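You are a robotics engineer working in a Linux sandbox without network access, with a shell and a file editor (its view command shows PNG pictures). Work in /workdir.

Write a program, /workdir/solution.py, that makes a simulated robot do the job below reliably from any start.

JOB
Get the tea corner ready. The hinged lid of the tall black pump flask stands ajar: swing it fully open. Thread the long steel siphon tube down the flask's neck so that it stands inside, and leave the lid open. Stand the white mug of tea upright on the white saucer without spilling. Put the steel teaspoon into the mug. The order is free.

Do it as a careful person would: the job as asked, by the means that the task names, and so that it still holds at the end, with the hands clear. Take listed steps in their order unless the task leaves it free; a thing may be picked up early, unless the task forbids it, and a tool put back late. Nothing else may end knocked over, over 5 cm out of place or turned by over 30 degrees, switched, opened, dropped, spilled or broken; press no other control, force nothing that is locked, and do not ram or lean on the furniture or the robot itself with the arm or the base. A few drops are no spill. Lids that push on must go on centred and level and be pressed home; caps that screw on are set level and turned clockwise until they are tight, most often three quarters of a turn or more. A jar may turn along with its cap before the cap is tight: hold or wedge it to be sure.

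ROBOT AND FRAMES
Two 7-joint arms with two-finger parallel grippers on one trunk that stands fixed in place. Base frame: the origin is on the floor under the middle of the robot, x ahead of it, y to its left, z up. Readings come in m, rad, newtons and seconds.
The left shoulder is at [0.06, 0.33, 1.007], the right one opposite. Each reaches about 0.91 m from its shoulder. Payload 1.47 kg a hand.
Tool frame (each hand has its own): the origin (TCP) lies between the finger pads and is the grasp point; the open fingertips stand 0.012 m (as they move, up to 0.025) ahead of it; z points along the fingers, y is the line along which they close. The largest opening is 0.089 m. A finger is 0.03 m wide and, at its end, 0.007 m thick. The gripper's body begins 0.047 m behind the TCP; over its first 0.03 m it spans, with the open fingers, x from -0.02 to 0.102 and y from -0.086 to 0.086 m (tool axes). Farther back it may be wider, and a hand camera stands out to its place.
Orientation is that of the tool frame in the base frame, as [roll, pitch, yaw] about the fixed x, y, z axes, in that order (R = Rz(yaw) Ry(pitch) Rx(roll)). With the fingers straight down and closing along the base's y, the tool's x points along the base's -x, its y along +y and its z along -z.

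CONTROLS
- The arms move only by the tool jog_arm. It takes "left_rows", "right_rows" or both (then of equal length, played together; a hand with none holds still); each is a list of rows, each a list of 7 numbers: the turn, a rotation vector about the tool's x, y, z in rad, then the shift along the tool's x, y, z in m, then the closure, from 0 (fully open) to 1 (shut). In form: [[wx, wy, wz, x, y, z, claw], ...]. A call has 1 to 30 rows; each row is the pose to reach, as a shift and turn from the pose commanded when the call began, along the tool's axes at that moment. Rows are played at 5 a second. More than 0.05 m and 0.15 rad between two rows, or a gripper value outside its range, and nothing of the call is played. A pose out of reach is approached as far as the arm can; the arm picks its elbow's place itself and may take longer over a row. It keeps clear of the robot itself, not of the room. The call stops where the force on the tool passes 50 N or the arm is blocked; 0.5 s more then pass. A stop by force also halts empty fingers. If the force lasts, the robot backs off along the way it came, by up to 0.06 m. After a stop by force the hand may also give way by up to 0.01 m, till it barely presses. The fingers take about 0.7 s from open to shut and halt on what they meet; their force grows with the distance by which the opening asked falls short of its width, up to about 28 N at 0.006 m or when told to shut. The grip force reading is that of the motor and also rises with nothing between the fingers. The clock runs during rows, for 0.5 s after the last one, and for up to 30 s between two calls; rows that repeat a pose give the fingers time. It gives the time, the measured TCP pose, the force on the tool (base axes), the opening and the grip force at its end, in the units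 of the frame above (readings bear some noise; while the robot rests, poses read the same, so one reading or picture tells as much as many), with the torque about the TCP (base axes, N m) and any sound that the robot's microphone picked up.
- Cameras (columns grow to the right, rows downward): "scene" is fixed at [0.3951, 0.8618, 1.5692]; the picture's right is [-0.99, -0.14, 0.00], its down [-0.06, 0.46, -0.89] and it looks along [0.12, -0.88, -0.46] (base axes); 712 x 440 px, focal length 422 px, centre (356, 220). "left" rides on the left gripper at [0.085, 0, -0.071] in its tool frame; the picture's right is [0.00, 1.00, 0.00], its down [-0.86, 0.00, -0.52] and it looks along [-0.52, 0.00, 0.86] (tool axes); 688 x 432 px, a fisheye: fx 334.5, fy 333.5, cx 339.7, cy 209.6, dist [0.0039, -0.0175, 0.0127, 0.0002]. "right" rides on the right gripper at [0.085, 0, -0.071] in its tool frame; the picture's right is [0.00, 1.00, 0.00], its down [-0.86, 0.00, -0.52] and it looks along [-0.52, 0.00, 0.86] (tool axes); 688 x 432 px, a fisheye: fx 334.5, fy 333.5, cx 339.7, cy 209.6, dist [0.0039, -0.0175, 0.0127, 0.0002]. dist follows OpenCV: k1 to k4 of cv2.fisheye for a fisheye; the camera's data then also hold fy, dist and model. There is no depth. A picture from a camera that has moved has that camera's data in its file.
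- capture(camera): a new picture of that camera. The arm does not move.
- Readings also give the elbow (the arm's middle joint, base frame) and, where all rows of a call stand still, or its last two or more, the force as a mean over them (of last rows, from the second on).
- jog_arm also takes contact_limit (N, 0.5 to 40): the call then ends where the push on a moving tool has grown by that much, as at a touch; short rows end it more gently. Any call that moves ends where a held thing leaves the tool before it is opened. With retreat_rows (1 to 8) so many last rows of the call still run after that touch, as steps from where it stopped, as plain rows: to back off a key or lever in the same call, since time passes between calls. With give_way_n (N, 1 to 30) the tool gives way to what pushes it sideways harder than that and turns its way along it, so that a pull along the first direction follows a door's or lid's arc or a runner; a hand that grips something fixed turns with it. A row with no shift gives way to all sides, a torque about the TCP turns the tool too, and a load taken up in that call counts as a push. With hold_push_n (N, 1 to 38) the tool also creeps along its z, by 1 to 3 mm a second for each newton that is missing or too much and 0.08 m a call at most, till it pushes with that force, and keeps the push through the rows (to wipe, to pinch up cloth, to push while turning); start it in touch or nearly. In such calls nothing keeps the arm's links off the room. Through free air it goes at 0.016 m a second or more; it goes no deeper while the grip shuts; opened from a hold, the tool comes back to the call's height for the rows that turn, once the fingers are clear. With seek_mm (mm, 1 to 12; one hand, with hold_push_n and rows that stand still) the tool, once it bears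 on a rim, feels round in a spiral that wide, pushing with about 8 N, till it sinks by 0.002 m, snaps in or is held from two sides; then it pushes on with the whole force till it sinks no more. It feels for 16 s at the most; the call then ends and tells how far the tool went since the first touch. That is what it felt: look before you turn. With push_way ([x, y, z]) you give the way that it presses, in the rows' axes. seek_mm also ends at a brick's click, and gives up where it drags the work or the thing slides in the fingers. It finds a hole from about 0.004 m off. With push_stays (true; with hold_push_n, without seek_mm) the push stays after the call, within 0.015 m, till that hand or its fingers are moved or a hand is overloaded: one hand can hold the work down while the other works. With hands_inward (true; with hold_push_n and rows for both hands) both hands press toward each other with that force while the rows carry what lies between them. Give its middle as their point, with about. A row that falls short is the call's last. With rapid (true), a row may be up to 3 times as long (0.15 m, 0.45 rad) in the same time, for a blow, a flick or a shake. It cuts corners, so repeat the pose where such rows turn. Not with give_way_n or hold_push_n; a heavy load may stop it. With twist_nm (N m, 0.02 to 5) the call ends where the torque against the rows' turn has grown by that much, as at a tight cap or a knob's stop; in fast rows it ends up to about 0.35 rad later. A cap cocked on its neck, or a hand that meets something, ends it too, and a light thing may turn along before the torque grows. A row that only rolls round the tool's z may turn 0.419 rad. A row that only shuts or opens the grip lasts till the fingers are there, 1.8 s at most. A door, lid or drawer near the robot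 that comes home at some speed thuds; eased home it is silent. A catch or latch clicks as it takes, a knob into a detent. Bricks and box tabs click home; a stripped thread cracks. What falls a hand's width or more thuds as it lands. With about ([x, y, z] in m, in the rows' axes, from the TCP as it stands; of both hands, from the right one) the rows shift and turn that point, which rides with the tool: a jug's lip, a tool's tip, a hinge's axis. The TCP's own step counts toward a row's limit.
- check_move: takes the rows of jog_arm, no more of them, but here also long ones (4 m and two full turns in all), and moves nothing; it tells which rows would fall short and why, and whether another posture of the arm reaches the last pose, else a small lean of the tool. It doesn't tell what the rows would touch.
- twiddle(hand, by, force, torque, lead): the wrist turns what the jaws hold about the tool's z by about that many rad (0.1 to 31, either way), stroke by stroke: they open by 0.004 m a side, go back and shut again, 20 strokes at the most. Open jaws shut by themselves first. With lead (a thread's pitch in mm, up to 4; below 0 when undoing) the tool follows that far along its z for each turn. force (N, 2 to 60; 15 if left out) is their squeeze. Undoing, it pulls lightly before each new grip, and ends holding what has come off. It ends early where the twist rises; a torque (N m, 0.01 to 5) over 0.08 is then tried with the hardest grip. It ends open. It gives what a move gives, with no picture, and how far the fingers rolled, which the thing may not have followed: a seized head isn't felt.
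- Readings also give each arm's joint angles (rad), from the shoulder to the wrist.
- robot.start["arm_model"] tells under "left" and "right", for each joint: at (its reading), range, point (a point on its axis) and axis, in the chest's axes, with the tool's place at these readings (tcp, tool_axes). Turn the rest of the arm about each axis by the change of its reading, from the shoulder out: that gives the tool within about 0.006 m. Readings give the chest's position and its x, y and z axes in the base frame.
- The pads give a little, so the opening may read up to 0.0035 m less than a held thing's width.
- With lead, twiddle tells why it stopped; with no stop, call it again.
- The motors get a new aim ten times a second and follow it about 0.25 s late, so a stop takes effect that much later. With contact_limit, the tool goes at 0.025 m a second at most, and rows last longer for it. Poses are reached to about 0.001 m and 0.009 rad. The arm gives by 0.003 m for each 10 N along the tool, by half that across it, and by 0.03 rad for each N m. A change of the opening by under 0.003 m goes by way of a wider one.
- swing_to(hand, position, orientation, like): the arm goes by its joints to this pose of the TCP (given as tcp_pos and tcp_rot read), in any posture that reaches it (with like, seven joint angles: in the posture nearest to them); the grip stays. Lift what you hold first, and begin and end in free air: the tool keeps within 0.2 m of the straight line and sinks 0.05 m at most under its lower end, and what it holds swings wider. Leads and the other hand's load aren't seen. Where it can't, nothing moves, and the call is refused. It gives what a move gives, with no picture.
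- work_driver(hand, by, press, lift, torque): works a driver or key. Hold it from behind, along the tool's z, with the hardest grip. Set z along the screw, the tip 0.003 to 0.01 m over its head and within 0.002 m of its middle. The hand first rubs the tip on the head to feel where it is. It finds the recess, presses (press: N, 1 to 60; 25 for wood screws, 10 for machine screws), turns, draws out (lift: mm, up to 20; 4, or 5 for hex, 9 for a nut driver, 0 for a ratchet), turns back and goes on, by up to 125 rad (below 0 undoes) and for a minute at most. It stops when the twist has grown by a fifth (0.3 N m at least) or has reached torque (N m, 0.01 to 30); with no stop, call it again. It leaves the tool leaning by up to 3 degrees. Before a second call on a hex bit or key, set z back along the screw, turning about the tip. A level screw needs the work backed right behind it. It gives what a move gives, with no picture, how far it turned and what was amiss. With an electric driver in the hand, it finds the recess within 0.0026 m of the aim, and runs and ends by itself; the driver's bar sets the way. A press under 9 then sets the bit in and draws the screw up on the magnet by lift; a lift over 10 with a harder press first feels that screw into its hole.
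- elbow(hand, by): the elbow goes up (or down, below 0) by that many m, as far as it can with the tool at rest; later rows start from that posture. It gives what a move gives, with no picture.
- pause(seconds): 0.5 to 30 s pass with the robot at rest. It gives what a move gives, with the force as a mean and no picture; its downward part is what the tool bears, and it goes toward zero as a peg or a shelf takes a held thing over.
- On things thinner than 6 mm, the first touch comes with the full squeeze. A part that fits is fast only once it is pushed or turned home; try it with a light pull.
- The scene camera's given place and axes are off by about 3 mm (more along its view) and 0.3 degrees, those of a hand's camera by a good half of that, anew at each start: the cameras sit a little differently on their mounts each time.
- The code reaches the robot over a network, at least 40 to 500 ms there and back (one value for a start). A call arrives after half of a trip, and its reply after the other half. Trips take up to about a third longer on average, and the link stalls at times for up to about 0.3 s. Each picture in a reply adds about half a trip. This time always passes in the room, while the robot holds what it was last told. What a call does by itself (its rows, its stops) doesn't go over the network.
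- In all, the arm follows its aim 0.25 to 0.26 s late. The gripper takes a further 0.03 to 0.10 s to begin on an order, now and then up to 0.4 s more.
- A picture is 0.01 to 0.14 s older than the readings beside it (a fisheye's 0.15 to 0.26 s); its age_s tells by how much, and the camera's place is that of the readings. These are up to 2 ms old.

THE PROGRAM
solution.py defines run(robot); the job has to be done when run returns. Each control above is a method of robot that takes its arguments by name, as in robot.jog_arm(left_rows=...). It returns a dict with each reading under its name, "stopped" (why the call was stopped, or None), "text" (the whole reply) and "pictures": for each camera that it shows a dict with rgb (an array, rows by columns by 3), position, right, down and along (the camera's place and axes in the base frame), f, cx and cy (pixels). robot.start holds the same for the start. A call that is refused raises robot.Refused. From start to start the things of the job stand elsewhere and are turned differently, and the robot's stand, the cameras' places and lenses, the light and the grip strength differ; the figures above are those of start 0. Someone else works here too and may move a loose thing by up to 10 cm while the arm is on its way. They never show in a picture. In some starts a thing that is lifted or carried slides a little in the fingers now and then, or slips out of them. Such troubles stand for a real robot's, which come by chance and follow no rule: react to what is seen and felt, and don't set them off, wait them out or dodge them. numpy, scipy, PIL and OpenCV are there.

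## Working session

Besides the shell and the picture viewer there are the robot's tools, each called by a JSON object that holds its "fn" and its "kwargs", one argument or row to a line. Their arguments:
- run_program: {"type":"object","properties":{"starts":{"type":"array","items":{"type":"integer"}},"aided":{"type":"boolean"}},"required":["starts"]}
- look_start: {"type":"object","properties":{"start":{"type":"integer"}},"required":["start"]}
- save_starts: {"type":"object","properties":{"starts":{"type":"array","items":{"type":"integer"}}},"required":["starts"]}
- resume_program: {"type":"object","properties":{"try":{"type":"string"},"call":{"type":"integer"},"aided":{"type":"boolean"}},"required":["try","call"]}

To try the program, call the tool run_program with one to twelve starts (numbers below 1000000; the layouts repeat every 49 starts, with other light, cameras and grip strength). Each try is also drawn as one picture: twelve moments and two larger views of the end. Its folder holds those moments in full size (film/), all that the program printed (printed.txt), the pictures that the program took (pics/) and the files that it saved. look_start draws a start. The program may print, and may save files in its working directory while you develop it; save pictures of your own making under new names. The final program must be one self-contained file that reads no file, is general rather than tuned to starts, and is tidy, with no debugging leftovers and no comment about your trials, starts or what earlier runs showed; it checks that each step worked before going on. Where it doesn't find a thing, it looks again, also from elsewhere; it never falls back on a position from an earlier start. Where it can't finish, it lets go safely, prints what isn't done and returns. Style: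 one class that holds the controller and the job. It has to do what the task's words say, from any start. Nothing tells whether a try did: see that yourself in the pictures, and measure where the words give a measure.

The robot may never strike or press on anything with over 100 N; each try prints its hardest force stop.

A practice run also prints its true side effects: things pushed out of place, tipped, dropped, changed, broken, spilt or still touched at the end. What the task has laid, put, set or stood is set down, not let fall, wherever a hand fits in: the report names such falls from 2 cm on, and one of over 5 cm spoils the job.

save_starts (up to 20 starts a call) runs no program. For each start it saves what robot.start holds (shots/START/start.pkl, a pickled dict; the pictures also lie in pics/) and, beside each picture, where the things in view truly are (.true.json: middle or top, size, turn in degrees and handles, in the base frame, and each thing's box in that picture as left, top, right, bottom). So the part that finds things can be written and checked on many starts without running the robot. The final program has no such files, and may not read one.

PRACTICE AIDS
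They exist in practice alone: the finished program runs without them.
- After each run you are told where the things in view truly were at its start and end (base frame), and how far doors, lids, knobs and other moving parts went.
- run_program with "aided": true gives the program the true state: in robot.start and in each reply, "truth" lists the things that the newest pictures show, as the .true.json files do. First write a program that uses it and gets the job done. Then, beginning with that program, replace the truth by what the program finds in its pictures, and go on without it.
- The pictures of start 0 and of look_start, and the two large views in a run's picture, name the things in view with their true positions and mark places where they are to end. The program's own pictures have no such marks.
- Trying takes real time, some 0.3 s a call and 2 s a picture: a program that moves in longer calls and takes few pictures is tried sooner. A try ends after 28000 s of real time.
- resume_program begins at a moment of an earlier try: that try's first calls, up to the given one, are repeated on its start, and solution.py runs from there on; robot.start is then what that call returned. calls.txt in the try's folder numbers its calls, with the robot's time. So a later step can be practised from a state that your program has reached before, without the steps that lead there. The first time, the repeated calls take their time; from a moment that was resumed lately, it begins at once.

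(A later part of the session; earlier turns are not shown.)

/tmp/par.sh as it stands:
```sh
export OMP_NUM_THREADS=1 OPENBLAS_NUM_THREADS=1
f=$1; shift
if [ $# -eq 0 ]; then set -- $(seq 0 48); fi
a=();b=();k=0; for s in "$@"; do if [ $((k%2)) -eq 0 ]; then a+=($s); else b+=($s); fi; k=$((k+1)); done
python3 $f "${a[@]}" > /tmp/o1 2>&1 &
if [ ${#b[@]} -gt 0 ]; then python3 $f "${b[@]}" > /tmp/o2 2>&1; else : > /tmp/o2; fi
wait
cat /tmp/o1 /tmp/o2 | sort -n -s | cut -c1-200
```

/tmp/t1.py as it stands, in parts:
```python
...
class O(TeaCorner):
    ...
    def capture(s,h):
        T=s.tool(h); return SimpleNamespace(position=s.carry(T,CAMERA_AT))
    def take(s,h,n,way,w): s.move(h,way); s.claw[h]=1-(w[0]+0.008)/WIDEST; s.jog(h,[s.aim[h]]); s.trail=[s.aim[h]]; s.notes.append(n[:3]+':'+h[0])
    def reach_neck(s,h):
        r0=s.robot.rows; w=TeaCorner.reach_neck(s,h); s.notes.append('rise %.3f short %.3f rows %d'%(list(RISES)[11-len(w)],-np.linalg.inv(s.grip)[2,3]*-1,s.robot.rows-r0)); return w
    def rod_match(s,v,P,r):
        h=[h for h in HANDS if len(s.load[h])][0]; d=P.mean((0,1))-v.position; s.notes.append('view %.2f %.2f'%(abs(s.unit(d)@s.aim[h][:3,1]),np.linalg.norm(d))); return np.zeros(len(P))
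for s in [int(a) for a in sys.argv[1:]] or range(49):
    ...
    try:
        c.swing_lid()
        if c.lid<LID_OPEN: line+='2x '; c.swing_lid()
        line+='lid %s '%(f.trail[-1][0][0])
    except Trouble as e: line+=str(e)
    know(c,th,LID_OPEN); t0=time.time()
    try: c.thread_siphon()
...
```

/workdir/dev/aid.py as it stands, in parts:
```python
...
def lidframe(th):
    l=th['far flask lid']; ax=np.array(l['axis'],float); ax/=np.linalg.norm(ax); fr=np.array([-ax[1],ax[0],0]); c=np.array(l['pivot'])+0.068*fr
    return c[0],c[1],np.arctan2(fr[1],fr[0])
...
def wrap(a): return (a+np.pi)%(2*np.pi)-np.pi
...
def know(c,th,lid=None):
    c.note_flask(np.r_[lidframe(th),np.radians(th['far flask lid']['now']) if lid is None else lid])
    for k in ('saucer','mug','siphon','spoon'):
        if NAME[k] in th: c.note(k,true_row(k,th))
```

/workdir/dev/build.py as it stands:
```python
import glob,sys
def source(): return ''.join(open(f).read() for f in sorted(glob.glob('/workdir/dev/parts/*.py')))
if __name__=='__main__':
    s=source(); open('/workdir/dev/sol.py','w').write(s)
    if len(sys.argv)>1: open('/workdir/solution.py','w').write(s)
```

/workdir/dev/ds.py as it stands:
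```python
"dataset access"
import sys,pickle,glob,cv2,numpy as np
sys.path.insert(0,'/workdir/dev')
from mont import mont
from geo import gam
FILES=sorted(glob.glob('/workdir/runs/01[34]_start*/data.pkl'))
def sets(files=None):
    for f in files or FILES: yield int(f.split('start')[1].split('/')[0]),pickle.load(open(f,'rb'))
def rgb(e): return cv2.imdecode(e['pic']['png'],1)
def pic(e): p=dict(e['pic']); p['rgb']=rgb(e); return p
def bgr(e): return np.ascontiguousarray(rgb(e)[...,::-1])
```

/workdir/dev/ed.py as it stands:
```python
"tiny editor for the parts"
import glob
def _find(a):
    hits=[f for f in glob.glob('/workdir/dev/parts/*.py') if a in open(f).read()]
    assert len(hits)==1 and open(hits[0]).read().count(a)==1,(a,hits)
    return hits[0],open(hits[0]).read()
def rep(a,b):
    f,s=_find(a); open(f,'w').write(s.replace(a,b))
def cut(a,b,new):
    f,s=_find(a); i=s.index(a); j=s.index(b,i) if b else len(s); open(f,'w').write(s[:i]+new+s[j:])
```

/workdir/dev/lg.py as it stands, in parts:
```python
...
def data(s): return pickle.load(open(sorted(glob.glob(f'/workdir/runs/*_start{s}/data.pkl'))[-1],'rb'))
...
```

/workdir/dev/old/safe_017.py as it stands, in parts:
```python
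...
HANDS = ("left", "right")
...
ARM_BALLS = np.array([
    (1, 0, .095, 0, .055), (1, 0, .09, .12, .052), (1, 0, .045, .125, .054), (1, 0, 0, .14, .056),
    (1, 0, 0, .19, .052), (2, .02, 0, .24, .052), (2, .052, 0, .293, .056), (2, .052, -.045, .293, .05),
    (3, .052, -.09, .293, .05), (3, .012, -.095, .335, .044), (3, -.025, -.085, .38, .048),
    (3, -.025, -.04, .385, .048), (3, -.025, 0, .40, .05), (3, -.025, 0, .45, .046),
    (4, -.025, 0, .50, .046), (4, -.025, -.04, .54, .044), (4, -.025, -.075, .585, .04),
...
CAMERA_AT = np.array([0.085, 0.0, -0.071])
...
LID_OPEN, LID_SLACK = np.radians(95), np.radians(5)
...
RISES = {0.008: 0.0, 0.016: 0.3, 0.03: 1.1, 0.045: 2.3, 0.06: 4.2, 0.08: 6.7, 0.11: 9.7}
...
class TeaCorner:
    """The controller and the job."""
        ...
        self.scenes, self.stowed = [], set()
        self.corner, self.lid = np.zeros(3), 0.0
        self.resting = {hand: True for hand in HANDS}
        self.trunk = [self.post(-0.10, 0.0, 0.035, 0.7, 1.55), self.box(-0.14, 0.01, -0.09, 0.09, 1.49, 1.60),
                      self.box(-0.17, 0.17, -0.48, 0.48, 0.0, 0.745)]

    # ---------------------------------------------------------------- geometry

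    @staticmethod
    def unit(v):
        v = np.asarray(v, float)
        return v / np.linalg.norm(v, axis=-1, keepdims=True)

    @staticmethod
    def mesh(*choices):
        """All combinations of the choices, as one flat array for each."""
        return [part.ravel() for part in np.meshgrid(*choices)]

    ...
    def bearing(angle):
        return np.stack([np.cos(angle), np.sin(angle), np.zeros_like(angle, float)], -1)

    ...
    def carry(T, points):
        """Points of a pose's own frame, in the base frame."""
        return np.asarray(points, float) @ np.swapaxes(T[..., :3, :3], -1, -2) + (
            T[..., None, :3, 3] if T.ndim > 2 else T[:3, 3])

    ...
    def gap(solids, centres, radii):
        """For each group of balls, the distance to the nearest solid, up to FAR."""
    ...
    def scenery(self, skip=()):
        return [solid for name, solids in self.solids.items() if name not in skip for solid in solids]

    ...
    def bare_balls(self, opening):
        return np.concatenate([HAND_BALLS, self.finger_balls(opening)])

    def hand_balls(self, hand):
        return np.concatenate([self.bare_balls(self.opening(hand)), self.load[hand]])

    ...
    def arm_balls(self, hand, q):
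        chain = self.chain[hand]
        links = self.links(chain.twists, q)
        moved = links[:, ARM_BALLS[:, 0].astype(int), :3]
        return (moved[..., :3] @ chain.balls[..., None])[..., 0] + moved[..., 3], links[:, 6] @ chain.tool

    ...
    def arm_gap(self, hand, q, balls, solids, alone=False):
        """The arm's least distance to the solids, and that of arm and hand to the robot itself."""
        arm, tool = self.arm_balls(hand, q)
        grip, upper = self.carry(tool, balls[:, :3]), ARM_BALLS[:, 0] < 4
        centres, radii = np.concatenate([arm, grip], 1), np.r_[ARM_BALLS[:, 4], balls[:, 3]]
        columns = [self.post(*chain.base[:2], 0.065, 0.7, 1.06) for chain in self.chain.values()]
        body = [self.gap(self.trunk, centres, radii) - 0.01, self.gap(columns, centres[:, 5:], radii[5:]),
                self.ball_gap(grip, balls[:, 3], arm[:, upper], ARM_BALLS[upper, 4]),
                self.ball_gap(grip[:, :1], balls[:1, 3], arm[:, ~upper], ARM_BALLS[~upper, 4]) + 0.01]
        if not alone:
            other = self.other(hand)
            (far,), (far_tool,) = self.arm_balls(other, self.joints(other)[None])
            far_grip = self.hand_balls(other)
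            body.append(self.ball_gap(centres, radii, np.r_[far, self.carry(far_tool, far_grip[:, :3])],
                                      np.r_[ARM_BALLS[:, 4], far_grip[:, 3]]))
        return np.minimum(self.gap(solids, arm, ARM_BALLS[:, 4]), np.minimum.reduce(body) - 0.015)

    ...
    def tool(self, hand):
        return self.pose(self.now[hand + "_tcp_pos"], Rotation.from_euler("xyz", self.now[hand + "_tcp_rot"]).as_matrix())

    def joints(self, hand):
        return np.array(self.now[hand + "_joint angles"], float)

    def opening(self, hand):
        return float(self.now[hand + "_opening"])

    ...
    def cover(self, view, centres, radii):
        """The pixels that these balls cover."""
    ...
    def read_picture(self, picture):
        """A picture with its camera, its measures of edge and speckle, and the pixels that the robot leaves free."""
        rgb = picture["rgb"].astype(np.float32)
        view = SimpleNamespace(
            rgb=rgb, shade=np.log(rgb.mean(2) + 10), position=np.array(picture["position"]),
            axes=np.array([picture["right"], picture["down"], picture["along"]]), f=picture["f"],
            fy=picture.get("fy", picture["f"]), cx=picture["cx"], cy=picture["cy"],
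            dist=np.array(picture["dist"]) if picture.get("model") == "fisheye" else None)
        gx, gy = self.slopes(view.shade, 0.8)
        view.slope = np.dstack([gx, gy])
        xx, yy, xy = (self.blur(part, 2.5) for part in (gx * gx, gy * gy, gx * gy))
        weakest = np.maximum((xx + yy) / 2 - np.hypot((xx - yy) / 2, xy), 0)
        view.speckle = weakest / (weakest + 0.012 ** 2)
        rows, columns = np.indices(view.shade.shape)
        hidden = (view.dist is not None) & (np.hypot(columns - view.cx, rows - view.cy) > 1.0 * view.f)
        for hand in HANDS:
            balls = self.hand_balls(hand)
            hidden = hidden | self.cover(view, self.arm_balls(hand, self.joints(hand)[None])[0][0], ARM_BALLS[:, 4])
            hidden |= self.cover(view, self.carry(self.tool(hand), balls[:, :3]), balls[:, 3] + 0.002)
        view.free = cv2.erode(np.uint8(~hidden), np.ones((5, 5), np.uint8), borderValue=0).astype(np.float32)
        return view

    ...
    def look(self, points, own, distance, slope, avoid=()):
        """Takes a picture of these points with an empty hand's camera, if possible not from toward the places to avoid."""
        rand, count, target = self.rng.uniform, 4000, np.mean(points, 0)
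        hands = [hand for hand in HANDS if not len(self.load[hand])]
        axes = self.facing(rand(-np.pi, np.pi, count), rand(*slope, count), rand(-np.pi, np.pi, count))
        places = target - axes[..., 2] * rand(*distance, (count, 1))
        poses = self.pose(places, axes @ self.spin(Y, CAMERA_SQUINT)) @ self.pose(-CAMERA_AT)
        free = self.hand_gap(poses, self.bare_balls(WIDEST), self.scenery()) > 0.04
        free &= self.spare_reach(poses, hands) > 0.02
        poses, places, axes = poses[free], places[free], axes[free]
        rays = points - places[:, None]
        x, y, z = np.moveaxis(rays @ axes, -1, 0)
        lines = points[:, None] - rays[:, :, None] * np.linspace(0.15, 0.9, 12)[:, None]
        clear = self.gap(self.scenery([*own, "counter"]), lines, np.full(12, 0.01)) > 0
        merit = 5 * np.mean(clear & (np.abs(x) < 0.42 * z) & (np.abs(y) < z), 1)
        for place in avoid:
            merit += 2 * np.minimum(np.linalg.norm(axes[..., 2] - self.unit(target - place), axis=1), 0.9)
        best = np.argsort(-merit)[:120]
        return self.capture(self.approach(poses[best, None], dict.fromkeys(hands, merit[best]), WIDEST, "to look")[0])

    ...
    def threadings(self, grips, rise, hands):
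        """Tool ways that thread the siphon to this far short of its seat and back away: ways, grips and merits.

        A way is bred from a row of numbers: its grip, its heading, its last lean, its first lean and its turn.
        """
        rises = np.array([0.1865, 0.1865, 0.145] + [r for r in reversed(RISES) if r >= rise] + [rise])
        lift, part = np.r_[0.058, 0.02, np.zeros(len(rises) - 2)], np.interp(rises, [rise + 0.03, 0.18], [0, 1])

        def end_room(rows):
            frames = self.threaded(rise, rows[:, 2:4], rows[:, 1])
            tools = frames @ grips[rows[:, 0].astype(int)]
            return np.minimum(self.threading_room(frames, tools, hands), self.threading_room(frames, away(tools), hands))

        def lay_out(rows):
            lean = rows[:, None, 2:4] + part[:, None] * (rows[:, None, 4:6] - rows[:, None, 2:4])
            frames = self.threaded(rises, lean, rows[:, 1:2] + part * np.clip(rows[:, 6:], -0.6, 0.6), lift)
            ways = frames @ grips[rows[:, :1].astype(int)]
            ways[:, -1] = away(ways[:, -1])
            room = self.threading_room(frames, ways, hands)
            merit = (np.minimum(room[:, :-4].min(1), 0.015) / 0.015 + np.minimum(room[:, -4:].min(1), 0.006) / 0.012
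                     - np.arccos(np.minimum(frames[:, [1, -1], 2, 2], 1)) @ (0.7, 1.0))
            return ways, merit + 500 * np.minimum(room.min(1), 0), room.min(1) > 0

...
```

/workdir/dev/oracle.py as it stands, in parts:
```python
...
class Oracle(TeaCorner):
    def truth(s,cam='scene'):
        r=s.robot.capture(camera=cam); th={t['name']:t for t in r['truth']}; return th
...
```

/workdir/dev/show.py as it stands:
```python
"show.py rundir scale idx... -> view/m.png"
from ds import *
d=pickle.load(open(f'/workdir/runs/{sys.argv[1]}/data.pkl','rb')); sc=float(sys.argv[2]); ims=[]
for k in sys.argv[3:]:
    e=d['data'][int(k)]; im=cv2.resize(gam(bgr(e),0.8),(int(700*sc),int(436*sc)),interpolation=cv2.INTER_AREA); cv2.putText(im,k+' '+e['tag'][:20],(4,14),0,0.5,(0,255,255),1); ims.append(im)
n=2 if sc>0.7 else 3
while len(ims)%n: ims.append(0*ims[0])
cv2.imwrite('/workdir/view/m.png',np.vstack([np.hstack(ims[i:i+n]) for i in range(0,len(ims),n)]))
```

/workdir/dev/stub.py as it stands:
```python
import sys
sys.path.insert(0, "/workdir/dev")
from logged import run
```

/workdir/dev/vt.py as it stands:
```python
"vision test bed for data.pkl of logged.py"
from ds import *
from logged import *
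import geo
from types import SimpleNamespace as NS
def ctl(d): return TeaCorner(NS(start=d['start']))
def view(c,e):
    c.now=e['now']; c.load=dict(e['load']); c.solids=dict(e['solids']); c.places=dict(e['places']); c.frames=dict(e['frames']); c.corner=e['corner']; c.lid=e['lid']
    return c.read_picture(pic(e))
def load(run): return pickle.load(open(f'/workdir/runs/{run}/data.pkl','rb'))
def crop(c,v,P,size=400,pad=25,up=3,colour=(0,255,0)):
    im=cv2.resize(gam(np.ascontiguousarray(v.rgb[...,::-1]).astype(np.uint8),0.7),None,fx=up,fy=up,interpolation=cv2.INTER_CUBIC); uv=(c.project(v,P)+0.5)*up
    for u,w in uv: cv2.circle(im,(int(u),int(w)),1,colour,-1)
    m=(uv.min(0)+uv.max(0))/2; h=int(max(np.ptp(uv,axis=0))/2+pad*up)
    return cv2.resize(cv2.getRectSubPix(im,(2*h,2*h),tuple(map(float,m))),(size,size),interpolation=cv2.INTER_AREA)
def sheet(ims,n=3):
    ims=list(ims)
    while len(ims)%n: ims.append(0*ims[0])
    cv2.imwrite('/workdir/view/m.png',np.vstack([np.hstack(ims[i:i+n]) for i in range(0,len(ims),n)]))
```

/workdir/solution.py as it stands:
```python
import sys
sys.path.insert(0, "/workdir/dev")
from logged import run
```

```bash
cd /workdir && sed -n 48,66p runs/017_start1000/calls.txt | cut -c1-200; python3 - <<'E'
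import cv2,numpy as np
ims=[cv2.imread(f'/workdir/runs/017_start1000/pics/{n}.png') for n in ('050_left','062_right','065_right')]
g=lambda im:(255*(im/255.)**0.6).astype(np.uint8)
cv2.imwrite('/workdir/view/m.png',np.vstack([np.hstack([g(ims[0]),g(ims[1])]),np.hstack([g(ims[2]),cv2.resize(g(ims[2])[60:276,170:514],(688,432))])]))
E
```

```text
48 139.8 s jog_arm
49 141.2 s jog_arm
50 141.3 s capture
51 144.4 s jog_arm
52 144.5 s capture
53 144.7 s capture
54 148.8 s jog_arm
55 148.9 s capture
56 149.7 s capture
57 152.0 s jog_arm
58 152.1 s capture
59 161.8 s jog_arm
60 167.9 s jog_arm
61 168.0 s capture
62 171.8 s jog_arm
63 171.9 s capture
64 175.8 s jog_arm
65 177.2 s jog_arm
66 178.5 s jog_arm
```

View /workdir/view/m.png

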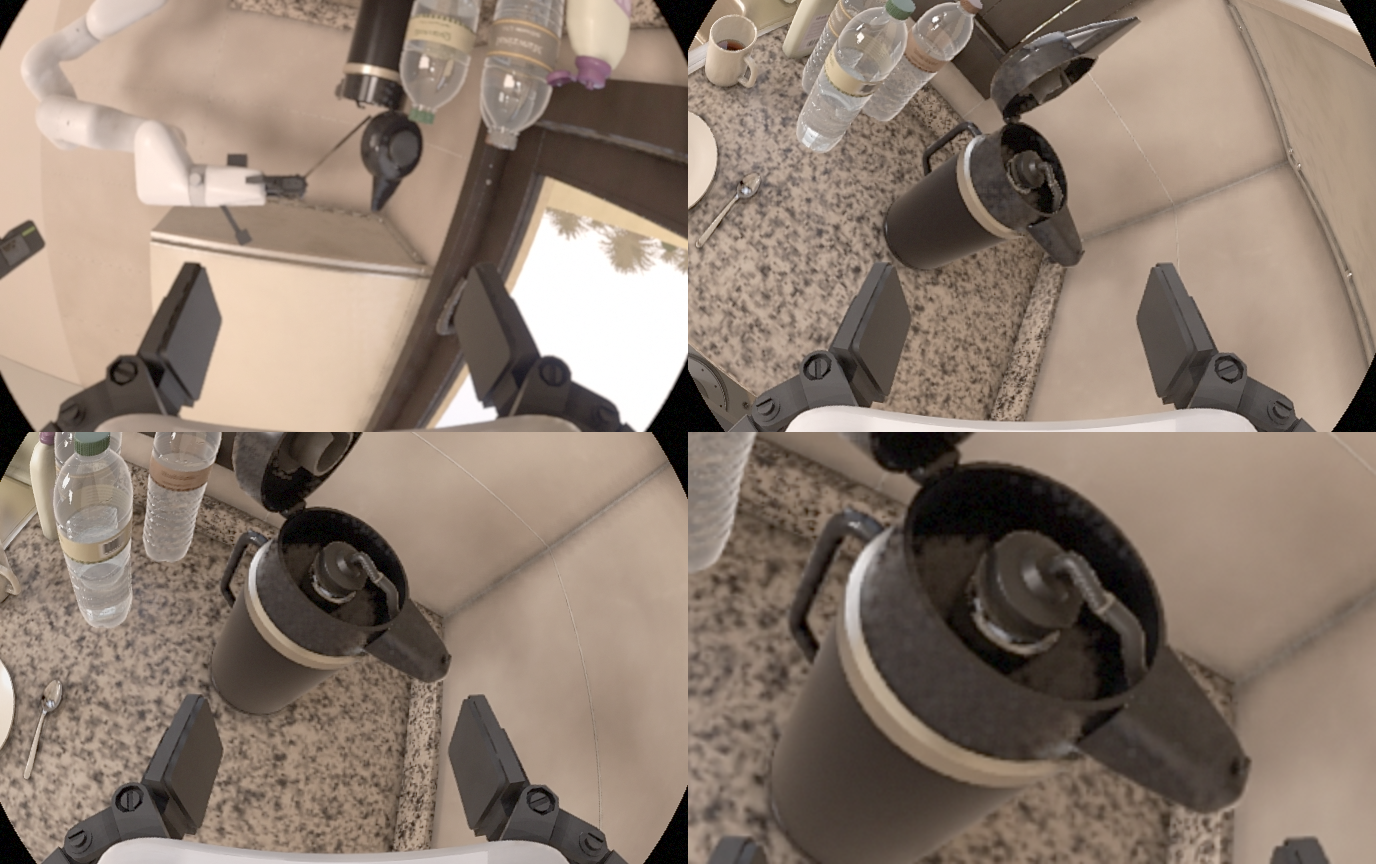

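```bash
cd /workdir
cat > /tmp/e.py <<'E'
from ed import *
rep('''        if not alone:
            other = self.other(hand)
            (far,), (far_tool,) = self.arm_balls(other, self.joints(other)[None])
            far_grip = self.hand_balls(other)
            body.append(self.ball_gap(centres, radii, np.r_[far, self.carry(far_tool, far_grip[:, :3])],
                                      np.r_[ARM_BALLS[:, 4], far_grip[:, 3]]))
''','''        if not alone:
            body.append(self.ball_gap(centres, radii, *self.limb(self.other(hand))))
''')
rep('''    @staticmethod
    def ball_gap(''','''    def limb(self, hand, laden=True):
        """Centres and radii of the balls that enclose an arm and its hand as they stand."""
        balls = self.hand_balls(hand) if laden else self.bare_balls(self.opening(hand))
        arm = self.arm_balls(hand, self.joints(hand)[None])[0][0]
        return np.r_[arm, self.carry(self.tool(hand), balls[:, :3])], np.r_[ARM_BALLS[:, 4], balls[:, 3] + 0.002]

    @staticmethod
    def ball_gap(''')
rep('''            balls = self.hand_balls(hand)
            hidden = hidden | self.cover(view, self.arm_balls(hand, self.joints(hand)[None])[0][0], ARM_BALLS[:, 4])
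            hidden |= self.cover(view, self.carry(self.tool(hand), balls[:, :3]), balls[:, 3] + 0.002)
''','''            hidden = hidden | self.cover(view, *self.limb(hand))
''')
rep('''        merit = 5 * np.mean(clear &''','''        for hand in set(HANDS) - set(hands):
            clear &= self.ball_gap(lines.reshape(-1, 12, 3), np.full(12, 0.01), *self.limb(hand, False)).reshape(clear.shape) > 0
        merit = 5 * np.mean(clear &''')
rep('''        rises = np.array([0.1865''','''        spout = self.frames["flask"][:3, 0]
        rises = np.array([0.1865''')
rep('''                     - np.arccos(np.minimum(frames[:, [1, -1], 2, 2], 1)) @ (0.7, 1.0))''','''                     - np.arccos(np.minimum(frames[:, [1, -1], 2, 2], 1)) @ (0.7, 1.0)
                     - np.interp(-self.bearing(rows[:, 1]) @ spout, (0.75, 0.9), (0, 1.5)))''')
E
dev/py /tmp/e.py; python3 dev/build.py
python3 - <<'E'
s=open('/tmp/t1.py').read()
s=s.replace("""return SimpleNamespace(position=s.carry(T,CAMERA_AT))""","""return SimpleNamespace(position=s.carry(T,CAMERA_AT))""")
s=s.replace("""s.notes.append('view %.2f %.2f'%(abs(s.unit(d)@s.aim[h][:3,1]),np.linalg.norm(d)));""","""Q=P[len(P)//2]; L=Q[:,None]+(v.position-Q)[:,None]*np.linspace(.05,.9,30)[:,None]; vis=((s.ball_gap(L,np.zeros(30),*s.limb(h,False))>0)&(s.gap(s.scenery(),L,np.zeros(30))>0)).mean(); sc=s.unit(Q.mean(0)-s.robot.start['pictures']['scene']['position']); s.notes.append('view %.2f %.2f vis %.2f scene %.2f z %.0f noz %.0f'%(abs(s.unit(d)@s.aim[h][:3,1]),np.linalg.norm(d),vis,abs(sc@s.aim[h][:3,1]),np.degrees(np.arctan2(*s.aim[h][[1,0],2])),s.noz));""")
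s=s.replace("""w=TeaCorner.reach_neck(s,h);""","""w=TeaCorner.reach_neck(s,h); s.noz=np.degrees(np.arccos(-s.unit((w[-2]@np.linalg.inv(s.grip))[:3,0]*(1,1,0))@s.frames['flask'][:3,0]));""")
s=s.replace("""'rise %.3f short %.3f rows %d'%(list(RISES)[11-len(w)],-np.linalg.inv(s.grip)[2,3]*-1,s.robot.rows-r0)""","""'r%.0f'%(1000*list(RISES)[11-len(w)])""")
a=s.index("    try:\n        c.swing_lid"); b=s.index("    know(c,th,LID_OPEN)")
s=s[:a]+s[b:]
open('/tmp/t2.py','w').write(s)
E
time bash /tmp/par.sh /tmp/t2.py
```

```text
 0   81  sip:l sip:r r16 view 0.68 0.31 vis 1.00 scene 0.33 z -76 noz 28 17s
 1  -91  sip:r r30 view 0.94 0.58 vis 1.00 scene 0.99 z 31 noz 48 13s
 2   24  sip:r r45 view 0.76 0.51 vis 1.00 scene 0.56 z -31 noz 90 8s
 3  -70  sip:r r45 view 0.71 0.27 vis 1.00 scene 0.95 z 11 noz 71 11s
 4   41  sip:r r45 view 0.73 0.43 vis 1.00 scene 0.43 z -43 noz 62 7s
 5    3  sip:l r45 view 0.73 0.29 vis 1.00 scene 0.45 z -98 noz 80 8s
 6   42  sip:l r45 view 0.63 0.40 vis 1.00 scene 0.45 z -66 noz 62 9s
 7  -77  sip:r r45 view 0.71 0.56 vis 1.00 scene 0.98 z 13 noz 56 21s
 8  -78  sip:r r16 view 0.90 0.61 vis 1.00 scene 0.87 z 33 noz 45 12s
 9 -167  sip:r r16 view 0.56 0.58 vis 1.00 scene 0.20 z -31 noz 34 10s
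10  -53  sip:r r45 view 0.70 0.30 vis 1.00 scene 0.89 z 35 noz 85 10s
11 -103  sip:r r30 view 0.88 0.62 vis 1.00 scene 0.99 z -5 noz 46 9s
12   86  sip:l r30 view 0.95 0.53 vis 1.00 scene 0.21 z -58 noz 32 12s
13 -148  sip:r r16 view 0.61 0.63 vis 0.92 scene 0.85 z -15 noz 26 11s
14  -59  sip:r r45 view 0.44 0.45 vis 1.00 scene 0.97 z 8 noz 111 10s
15 -102  sip:r r8 view 0.88 0.49 vis 1.00 scene 0.91 z 19 noz 26 10s
16  145  sip:r r16 view 0.79 0.61 vis 1.00 scene 0.78 z -20 noz 38 10s
17  174  sip:r r16 view 0.81 0.58 vis 1.00 scene 0.72 z -0 noz 46 9s
18   71  sip:r r16 view 0.63 0.37 vis 1.00 scene 0.62 z -43 noz 43 10s
19  -62  sip:r r45 view 0.78 0.53 vis 1.00 scene 0.99 z 17 noz 65 7s
20 -112  sip:r r16 view 0.78 0.52 vis 1.00 scene 0.93 z -2 noz 35 9s
21   -5  sip:r r60 view 0.70 0.35 vis 1.00 scene 0.36 z -27 noz 126 9s
22  163  sip:r r16 view 0.80 0.59 vis 1.00 scene 0.91 z -1 noz 35 8s
23   10  sip:r r45 view 0.55 0.46 vis 1.00 scene 0.45 z -54 noz 115 10s
24 -103  sip:r r8 view 0.89 0.63 vis 1.00 scene 0.88 z 15 noz 26 9s
25   88  sip:r r8 view 0.81 0.51 vis 1.00 scene 0.94 z -33 noz 21 12s
26  124  sip:r r8 view 0.79 0.42 vis 1.00 scene 0.75 z -15 noz 23 10s
27   47  sip:r r45 view 0.68 0.37 vis 1.00 scene 0.39 z -58 noz 72 7s
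28  -49  sip:r r60 view 0.85 0.31 vis 1.00 scene 0.91 z 6 noz 116 16s
29   53  sip:r r30 view 0.70 0.39 vis 1.00 scene 0.78 z -40 noz 52 7s
30  -40  sip:r r45 view 0.73 0.48 vis 1.00 scene 0.85 z 17 noz 88 11s
31  -63  sip:r r45 view 0.73 0.51 vis 1.00 scene 0.96 z 22 noz 65 13s
32  -85  sip:r r16 view 0.94 0.58 vis 1.00 scene 0.87 z 27 noz 41 10s
33 -174  sip:r r8 view 0.81 0.44 vis 1.00 scene 0.89 z 22 noz 1 10s
34   38  sip:r r45 view 0.71 0.37 vis 1.00 scene 0.38 z -54 noz 70 9s
35 -143  sip:r r16 view 0.63 0.61 vis 1.00 scene 0.56 z -37 noz 37 9s
36   44  sip:r r45 view 0.67 0.58 vis 1.00 scene 0.53 z -44 noz 71 8s
37    6  sip:l r60 view 0.72 0.38 vis 1.00 scene 0.21 z -100 noz 119 12s
38   95  sip:r r16 view 0.53 0.53 vis 1.00 scene 0.53 z -70 noz 38 10s
39   75  sip:r r16 view 0.65 0.53 vis 1.00 scene 0.35 z -43 noz 42 7s
40  -79  sip:r r8 view 0.86 0.60 vis 1.00 scene 0.15 z 48 noz 21 7s
41 -119  sip:r r16 view 0.78 0.56 vis 1.00 scene 0.74 z 23 noz 36 9s
42   92  sip:r r16 view 0.72 0.40 vis 1.00 scene 0.79 z -45 noz 40 8s
43  137  sip:r r8 view 0.74 0.60 vis 1.00 scene 0.88 z 6 noz 8 8s
44  -11  sip:l r60 view 0.69 0.30 vis 1.00 scene 0.15 z -63 noz 103 9s
45  -81  sip:r r30 view 0.74 0.62 vis 1.00 scene 0.80 z 10 noz 48 13s
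46  118  sip:r r16 view 0.60 0.55 vis 1.00 scene 0.81 z -13 noz 4 8s
47  166  sip:r r16 view 0.53 0.40 vis 1.00 scene 0.73 z -14 noz 10 10s
48   10  sip:r r45 view 0.71 0.46 vis 1.00 scene 0.36 z -23 noz 115 8s
real	4m5.997s
user	7m42.730s
sys	0m14.416s
```

```bash
cd /workdir && cat > /tmp/a.py <<'E'
from vt import *
import glob
for f in sorted(glob.glob('/workdir/runs/*/data.pkl')):
    try: d=pickle.load(open(f,'rb')); th=d['data'][-1]['th']
    except Exception as e: continue
    if 'flask siphon' not in th: continue
    t=th['flask siphon']; x,y,a=lidframe(th)
    if t['centre'][2]>1.0: print(f.split('/')[-2],'rel %.0f'%np.degrees(wrap(np.radians(t['yaw'])-a)),'z',t['centre'][2],'off %.0f'%(1000*np.hypot(t['centre'][0]-x,t['centre'][1]-y)),end=' | ')
print(); print(t); print(truth(0)['flask siphon'])
E
dev/py /tmp/a.py
```

```text
013_start3 rel -88 z 1.074 off 0 | 013_start70 rel 128 z 1.074 off 5 | 014_start110 rel 14 z 1.074 off 1 | 014_start131 rel -4 z 1.074 off 2 | 014_start146 rel -49 z 1.074 off 6 | 014_start161 rel -109 z 1.074 off 4 | 014_start172 rel 47 z 1.074 off 4 | 014_start205 rel 1 z 1.074 off 6 | 014_start234 rel 20 z 1.074 off 3 | 014_start295 rel -23 z 1.074 off 7 | 014_start56 rel -76 z 1.074 off 6 | 014_start93 rel 113 z 1.074 off 7 | 015_start131 rel -15 z 1.074 off 7 | 016_start146 rel 20 z 1.074 off 3 | 016_start2 rel 101 z 1.074 off 4 | 016_start205 rel -8 z 1.074 off 2 | 016_start44 rel -33 z 1.074 off 2 | 016_start67 rel 31 z 1.074 off 6 | 
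{'name': 'flask siphon', 'centre': [0.617, -0.227, 0.915], 'size': [0.047, 0.047, 0.237], 'yaw': 4.0, 'tilt': 84, 'foot_top_z': [0.872, 0.958]}
{'name': 'flask siphon', 'centre': [0.518, -0.097, 0.915], 'size': [0.047, 0.047, 0.237], 'yaw': 148.0, 'tilt': 84, 'foot_top_z': [0.877, 0.954], 'box': [352, 238, 374, 301]}
```

```bash
cd /workdir && cat > /tmp/e.py <<'E'
from ed import *
rep('''        spout = self.frames["flask"][:3, 0]
''','')
rep('''@ (0.7, 1.0)
                     - np.interp(-self.bearing(rows[:, 1]) @ spout, (0.75, 0.9), (0, 1.5)))''','''@ (0.7, 1.0))''')
E
dev/py /tmp/e.py; python3 dev/build.py
grep -h ' flask [12] ' runs/01[56]*/log.txt | awk '{ $1="";$2="";$3=""; print}' | sed -e 's/find_flask<//; s/<attempt//; s/score//; s/flask//; s/_is_[a-z]*//' | tr '\n' '|' | cut -c1-3500; echo; dev/lg 016_start7 | tail -32
```

```text
   lid  1 [0.7 1.0 0 -1] lid 34  1.83|   lid  2 [0.4 0.9 0 -0] lid 34  1.81|   lid  1 [-0.8 -0.5 1 -0] lid 95  2.23|   siphon  1 [-1.4 -0.8 2 -0] lid 95  2.11|   siphon  1 [0.7 -3.2 2 -1] lid 94  2.07|   lid  1 [-1.1 -0.6 1 0] lid 95  2.12|   lid  1 [3.0 -2.5 1 0] lid 34  1.68|   lid  1 [1.7 0.0 2 -1] lid 94  2.14|   siphon  1 [1.2 -0.5 0 1] lid 96  2.11|   siphon  1 [-0.5 0.4 -1 -1] lid 94  1.90|   siphon  1 [3.0 -0.2 0 -1] lid 94  1.70|   siphon  1 [4.0 1.3 -0 -1] lid 94  1.85|   siphon  1 [0.1 -0.5 1 -1] lid 94  2.21|   siphon  1 [1.6 0.4 1 -1] lid 94  2.14|   lid  1 [3.3 -2.8 -4 -1] lid 94  1.77|   lid  1 [1.9 2.0 -0 -0] lid 34  2.05|   lid  1 [-1.4 8.6 2 -2] lid 63  1.54|   lid  1 [2.7 4.5 0 -0] lid 95  2.05|   siphon  1 [3.1 5.2 0 -0] lid 95  2.17|   siphon  1 [-1.6 10.3 1 -1] lid 94  1.95|   lid  1 [1.0 2.4 -0 -1] lid 94  2.18|   lid  1 [0.9 0.0 0 -1] lid 33  1.95|   lid  1 [0.7 0.4 -0 -1] lid 64  2.03|   lid  1 [1.1 -0.9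 -0 -0] lid 95  2.11|   siphon  1 [1.5 -1.6 0 0] lid 95  2.07|   siphon  1 [-0.6 -0.1 1 -1] lid 94  2.04|   lid  1 [0.8 -2.5 0 -0] lid 95  2.28|   lid  1 [1.9 3.4 1 -1] lid 33  2.03|   lid  1 [1.6 -2.4 1 -0] lid 95  1.65|   siphon  1 [1.9 -2.2 0 -0] lid 95  1.82|   siphon  1 [0.2 0.4 1 -1] lid 94  2.13|   lid  1 [-0.0 -2.9 0 -1] lid 94  2.15|   lid  1 [-1.5 -1.0 -2 -1] lid 33  1.99|   lid  1 [2.6 -0.5 1 -1] lid 94  2.18|   siphon  1 [3.1 0.1 1 -1] lid 94  2.14|   siphon  1 [1.2 3.5 0 -0] lid 95  1.96|   lid  1 [2.3 -2.5 -0 -0] lid 95  2.12|   lid  1 [5.0 -2.5 -0 -1] lid 34  1.82|   lid  1 [3.5 -0.1 -1 -1] lid 94  2.33|   siphon  1 [3.3 -0.8 -0 -1] lid 94  2.26|   siphon  1 [4.0 2.2 0 -0] lid 95  2.07|   siphon  1 [4.2 0.6 -0 -0] lid 95  2.22|   lid  1 [-0.6 -3.7 -1 -1] lid 94  2.08|   lid  1 [3.9 3.3 1 -0] lid 34  1.66|   lid  1 [1.2 -0.1 2 -1] lid 94  2.19|   siphon  1 [2.8 -0.5 2 -0] lid 95  2.13|   siphon  1 [1.3 1.2 1 -1] lid 94  1.91|   siphon  1 [1.0 0.9 1 -1] lid 94  2.21|   siphon  1 [2.7 0.4 2 -1] lid 94  2.28|   lid  1 [7.3 -3.9 -3 -2] lid 93  1.95|

 220 80 #38 check<take<pick_mug mug 1 [-2.5 0.3 -0] like 0.87 gap 0.58 vis 1.00
 226 82 hold left mug 0.0765
 240 94 #39 check<place_mug saucer 1 [-2.1 2.7 0] like 1.16 gap 0.67 vis 0.58
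 244 95 ease place_mug left short 0.015 [-0.4, -0.6, -2.7]
 251 100 #41 find<mug saucer 1 [-2.2 3.5 0] like 1.44 gap 0.91 
 254 103 #43 find<mug mug 1 [-1.6 2.6 -1] like 0.93  
 254 103 == place_mug True
 257 106 #45 find<place_spoon mug 1 [-3.0 2.2 0] like 0.93  
 261 109 #47 find<place_spoon spoon 1 [0.0 2.6 0] like 0.74 gap 0.26 
 273 112 #48 check<take<pick_spoon spoon 1 [-1.2 -2.5 1] like 0.51 gap 0.03 vis 0.88
 278 113 ease take<pick_spoon<place_spoon left short 0.005 [0.5, 0.7, -0.9]
 278 114 #49 check<take<pick_spoon spoon 1 [-3.0 -3.8 -3] like 0.70 gap 0.09 vis 0.96
 283 116 hold left spoon 0.0037
 284 117 !! Trouble: the spoon slipped out of the fingers.
 286 119 !! Trouble: the left hand did not get where it was sent (stopped in row 1 (left hand): the held 
 291 123 #52 find<place_spoon mug 1 [-1.7 -3.8 -1] like 0.94  
 298 126 #54 find<place_spoon spoon 1 [-1.9 0.7 -3] like 0.63 gap 0.02 
 311 129 #55 check<take<pick_spoon spoon 1 [-1.2 -1.3 -4] like 0.56 gap 0.15 vis 0.99
 316 131 #56 check<take<pick_spoon spoon 1 [-1.0 -2.1 -3] like 0.68 gap 0.18 vis 0.83
 319 132 ease take<pick_spoon<place_spoon left short 0.003 [0.4, 0.4, 0.2]
 321 133 hold left spoon 0.003
 347 143 #59 stem 0.33
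 347 143 == place_spoon True
 356 147 #61 find<mug saucer 1 [2.3 -1.8 0] like 1.48 gap 0.72 
 360 150 #63 find<mug mug 1 [3.4 0.0 -1] like 0.72 gap 0.39 
 360 150 == place_mug True
 366 153 #65 find_flask<lid flask 1 [7.3 -3.9 -3 -2] lid 93 score 1.95
 366 153 == swing_lid True
 372 154 == <lambda> True
 372 154 == <lambda> True
 372 154 !! Not done: the siphon is not seen in the flask.
 372 154 real 546s cpu 128s
```

```bash
cd /workdir && dev/lg 016_start7 | sed -n 8,40p | cut -c1-100; cat > /tmp/a.py <<'E'
from vt import *
d=load('016_start7'); c=ctl(d)
ims=[]
for i in (17,22):
    e=d['data'][i]; print(i,e['tag'],e['cam'])
e=d['data'][-1]; print(e['corner'],e['places'],e['frames']['flask'][:3,3])
E
dev/py /tmp/a.py; dev/py dev/show.py 016_start7 0.9 19 20 21 22
```

```text
 42 12 lid right 0.0 96
 62 21 #6 find_flask<lid flask 1 [1.2 -0.1 2 -1] lid 94 score 2.19
 62 21 == swing_lid True
 65 24 #8 find_flask<siphon_is_in flask 1 [2.8 -0.5 2 -0] lid 95 score 2.13
 69 27 #10 find<pick_siphon siphon 1 [0.2 1.9 -0] like 1.16 gap 0.45 
 78 30 #11 check<take<pick_siphon siphon 1 [1.8 2.5 0] like 1.15 gap 0.30 vis 0.89
 82 32 #12 check<take<pick_siphon siphon 1 [1.9 0.8 0] like 1.07 gap 0.34 vis 0.83
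 87 34 hold right siphon 0.0458
 105 39 !! Trouble: the siphon slipped out of the fingers.
 109 43 #15 find_flask<siphon_is_in flask 1 [1.3 1.2 1 -1] lid 94 score 1.91
 114 46 #17 find<pick_siphon siphon 1 [13.1 -6.1 7] like 0.89 gap 0.13 
 118 48 #18 find<pick_siphon siphon 2 [14.2 -1.8 8] like 1.10 gap 0.46 
 127 51 #20 find<pick_siphon<pick_siphon siphon 1 [13.0 3.3 8] like 1.00 gap 0.28 
 127 51 !! Trouble: no safe way found to the siphon.
 135 54 #22 find_flask<siphon_is_in flask 1 [1.0 0.9 1 -1] lid 94 score 2.21
 139 57 #24 find<pick_siphon siphon 1 [14.0 -0.9 8] like 1.26 gap 0.41 
 152 60 #26 find<pick_siphon<pick_siphon siphon 1 [16.3 0.4 9] like 1.20 gap 0.34 
 152 60 !! Trouble: no safe way found to the siphon.
 166 63 #28 find_flask<siphon_is_in flask 1 [2.7 0.4 2 -1] lid 94 score 2.28
 170 66 #30 find<pick_siphon siphon 1 [13.3 0.1 7] like 1.23 gap 0.49 
 184 69 #32 find<pick_siphon<pick_siphon siphon 1 [13.6 2.9 8] like 1.23 gap 0.36 
 184 69 !! Trouble: no safe way found to the siphon.
 184 69 == thread_siphon False
 196 72 #34 find<mug saucer 1 [-1.2 1.0 0] like 1.52 gap 1.15 
 200 75 #36 find<mug mug 1 [0.9 0.8 -1] like 0.89 gap 0.54 
 216 78 #37 check<take<pick_mug mug 1 [-3.1 1.8 -0] like 0.99  vis 1.00
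 220 80 #38 check<take<pick_mug mug 1 [-2.5 0.3 -0] like 0.87 gap 0.58 vis 1.00
 226 82 hold left mug 0.0765
 240 94 #39 check<place_mug saucer 1 [-2.1 2.7 0] like 1.16 gap 0.67 vis 0.58
 244 95 ease place_mug left short 0.015 [-0.4, -0.6, -2.7]
 251 100 #41 find<mug saucer 1 [-2.2 3.5 0] like 1.44 gap 0.91 
 254 103 #43 find<mug mug 1 [-1.6 2.6 -1] like 0.93  
 254 103 == place_mug True
17 look<look_at<find right
22 look<find_flask<siphon_is_in right
[ 0.396 -0.473  0.   ] {'mug': array([0.53 , 0.215, 4.237]), 'saucer': array([0.531, 0.209, 0.   ]), 'siphon': array([ 0.629, -0.315,  4.829]), 'spoon': array([0.529, 0.187, 1.753])} [ 0.7   -0.243  0.   ]
```

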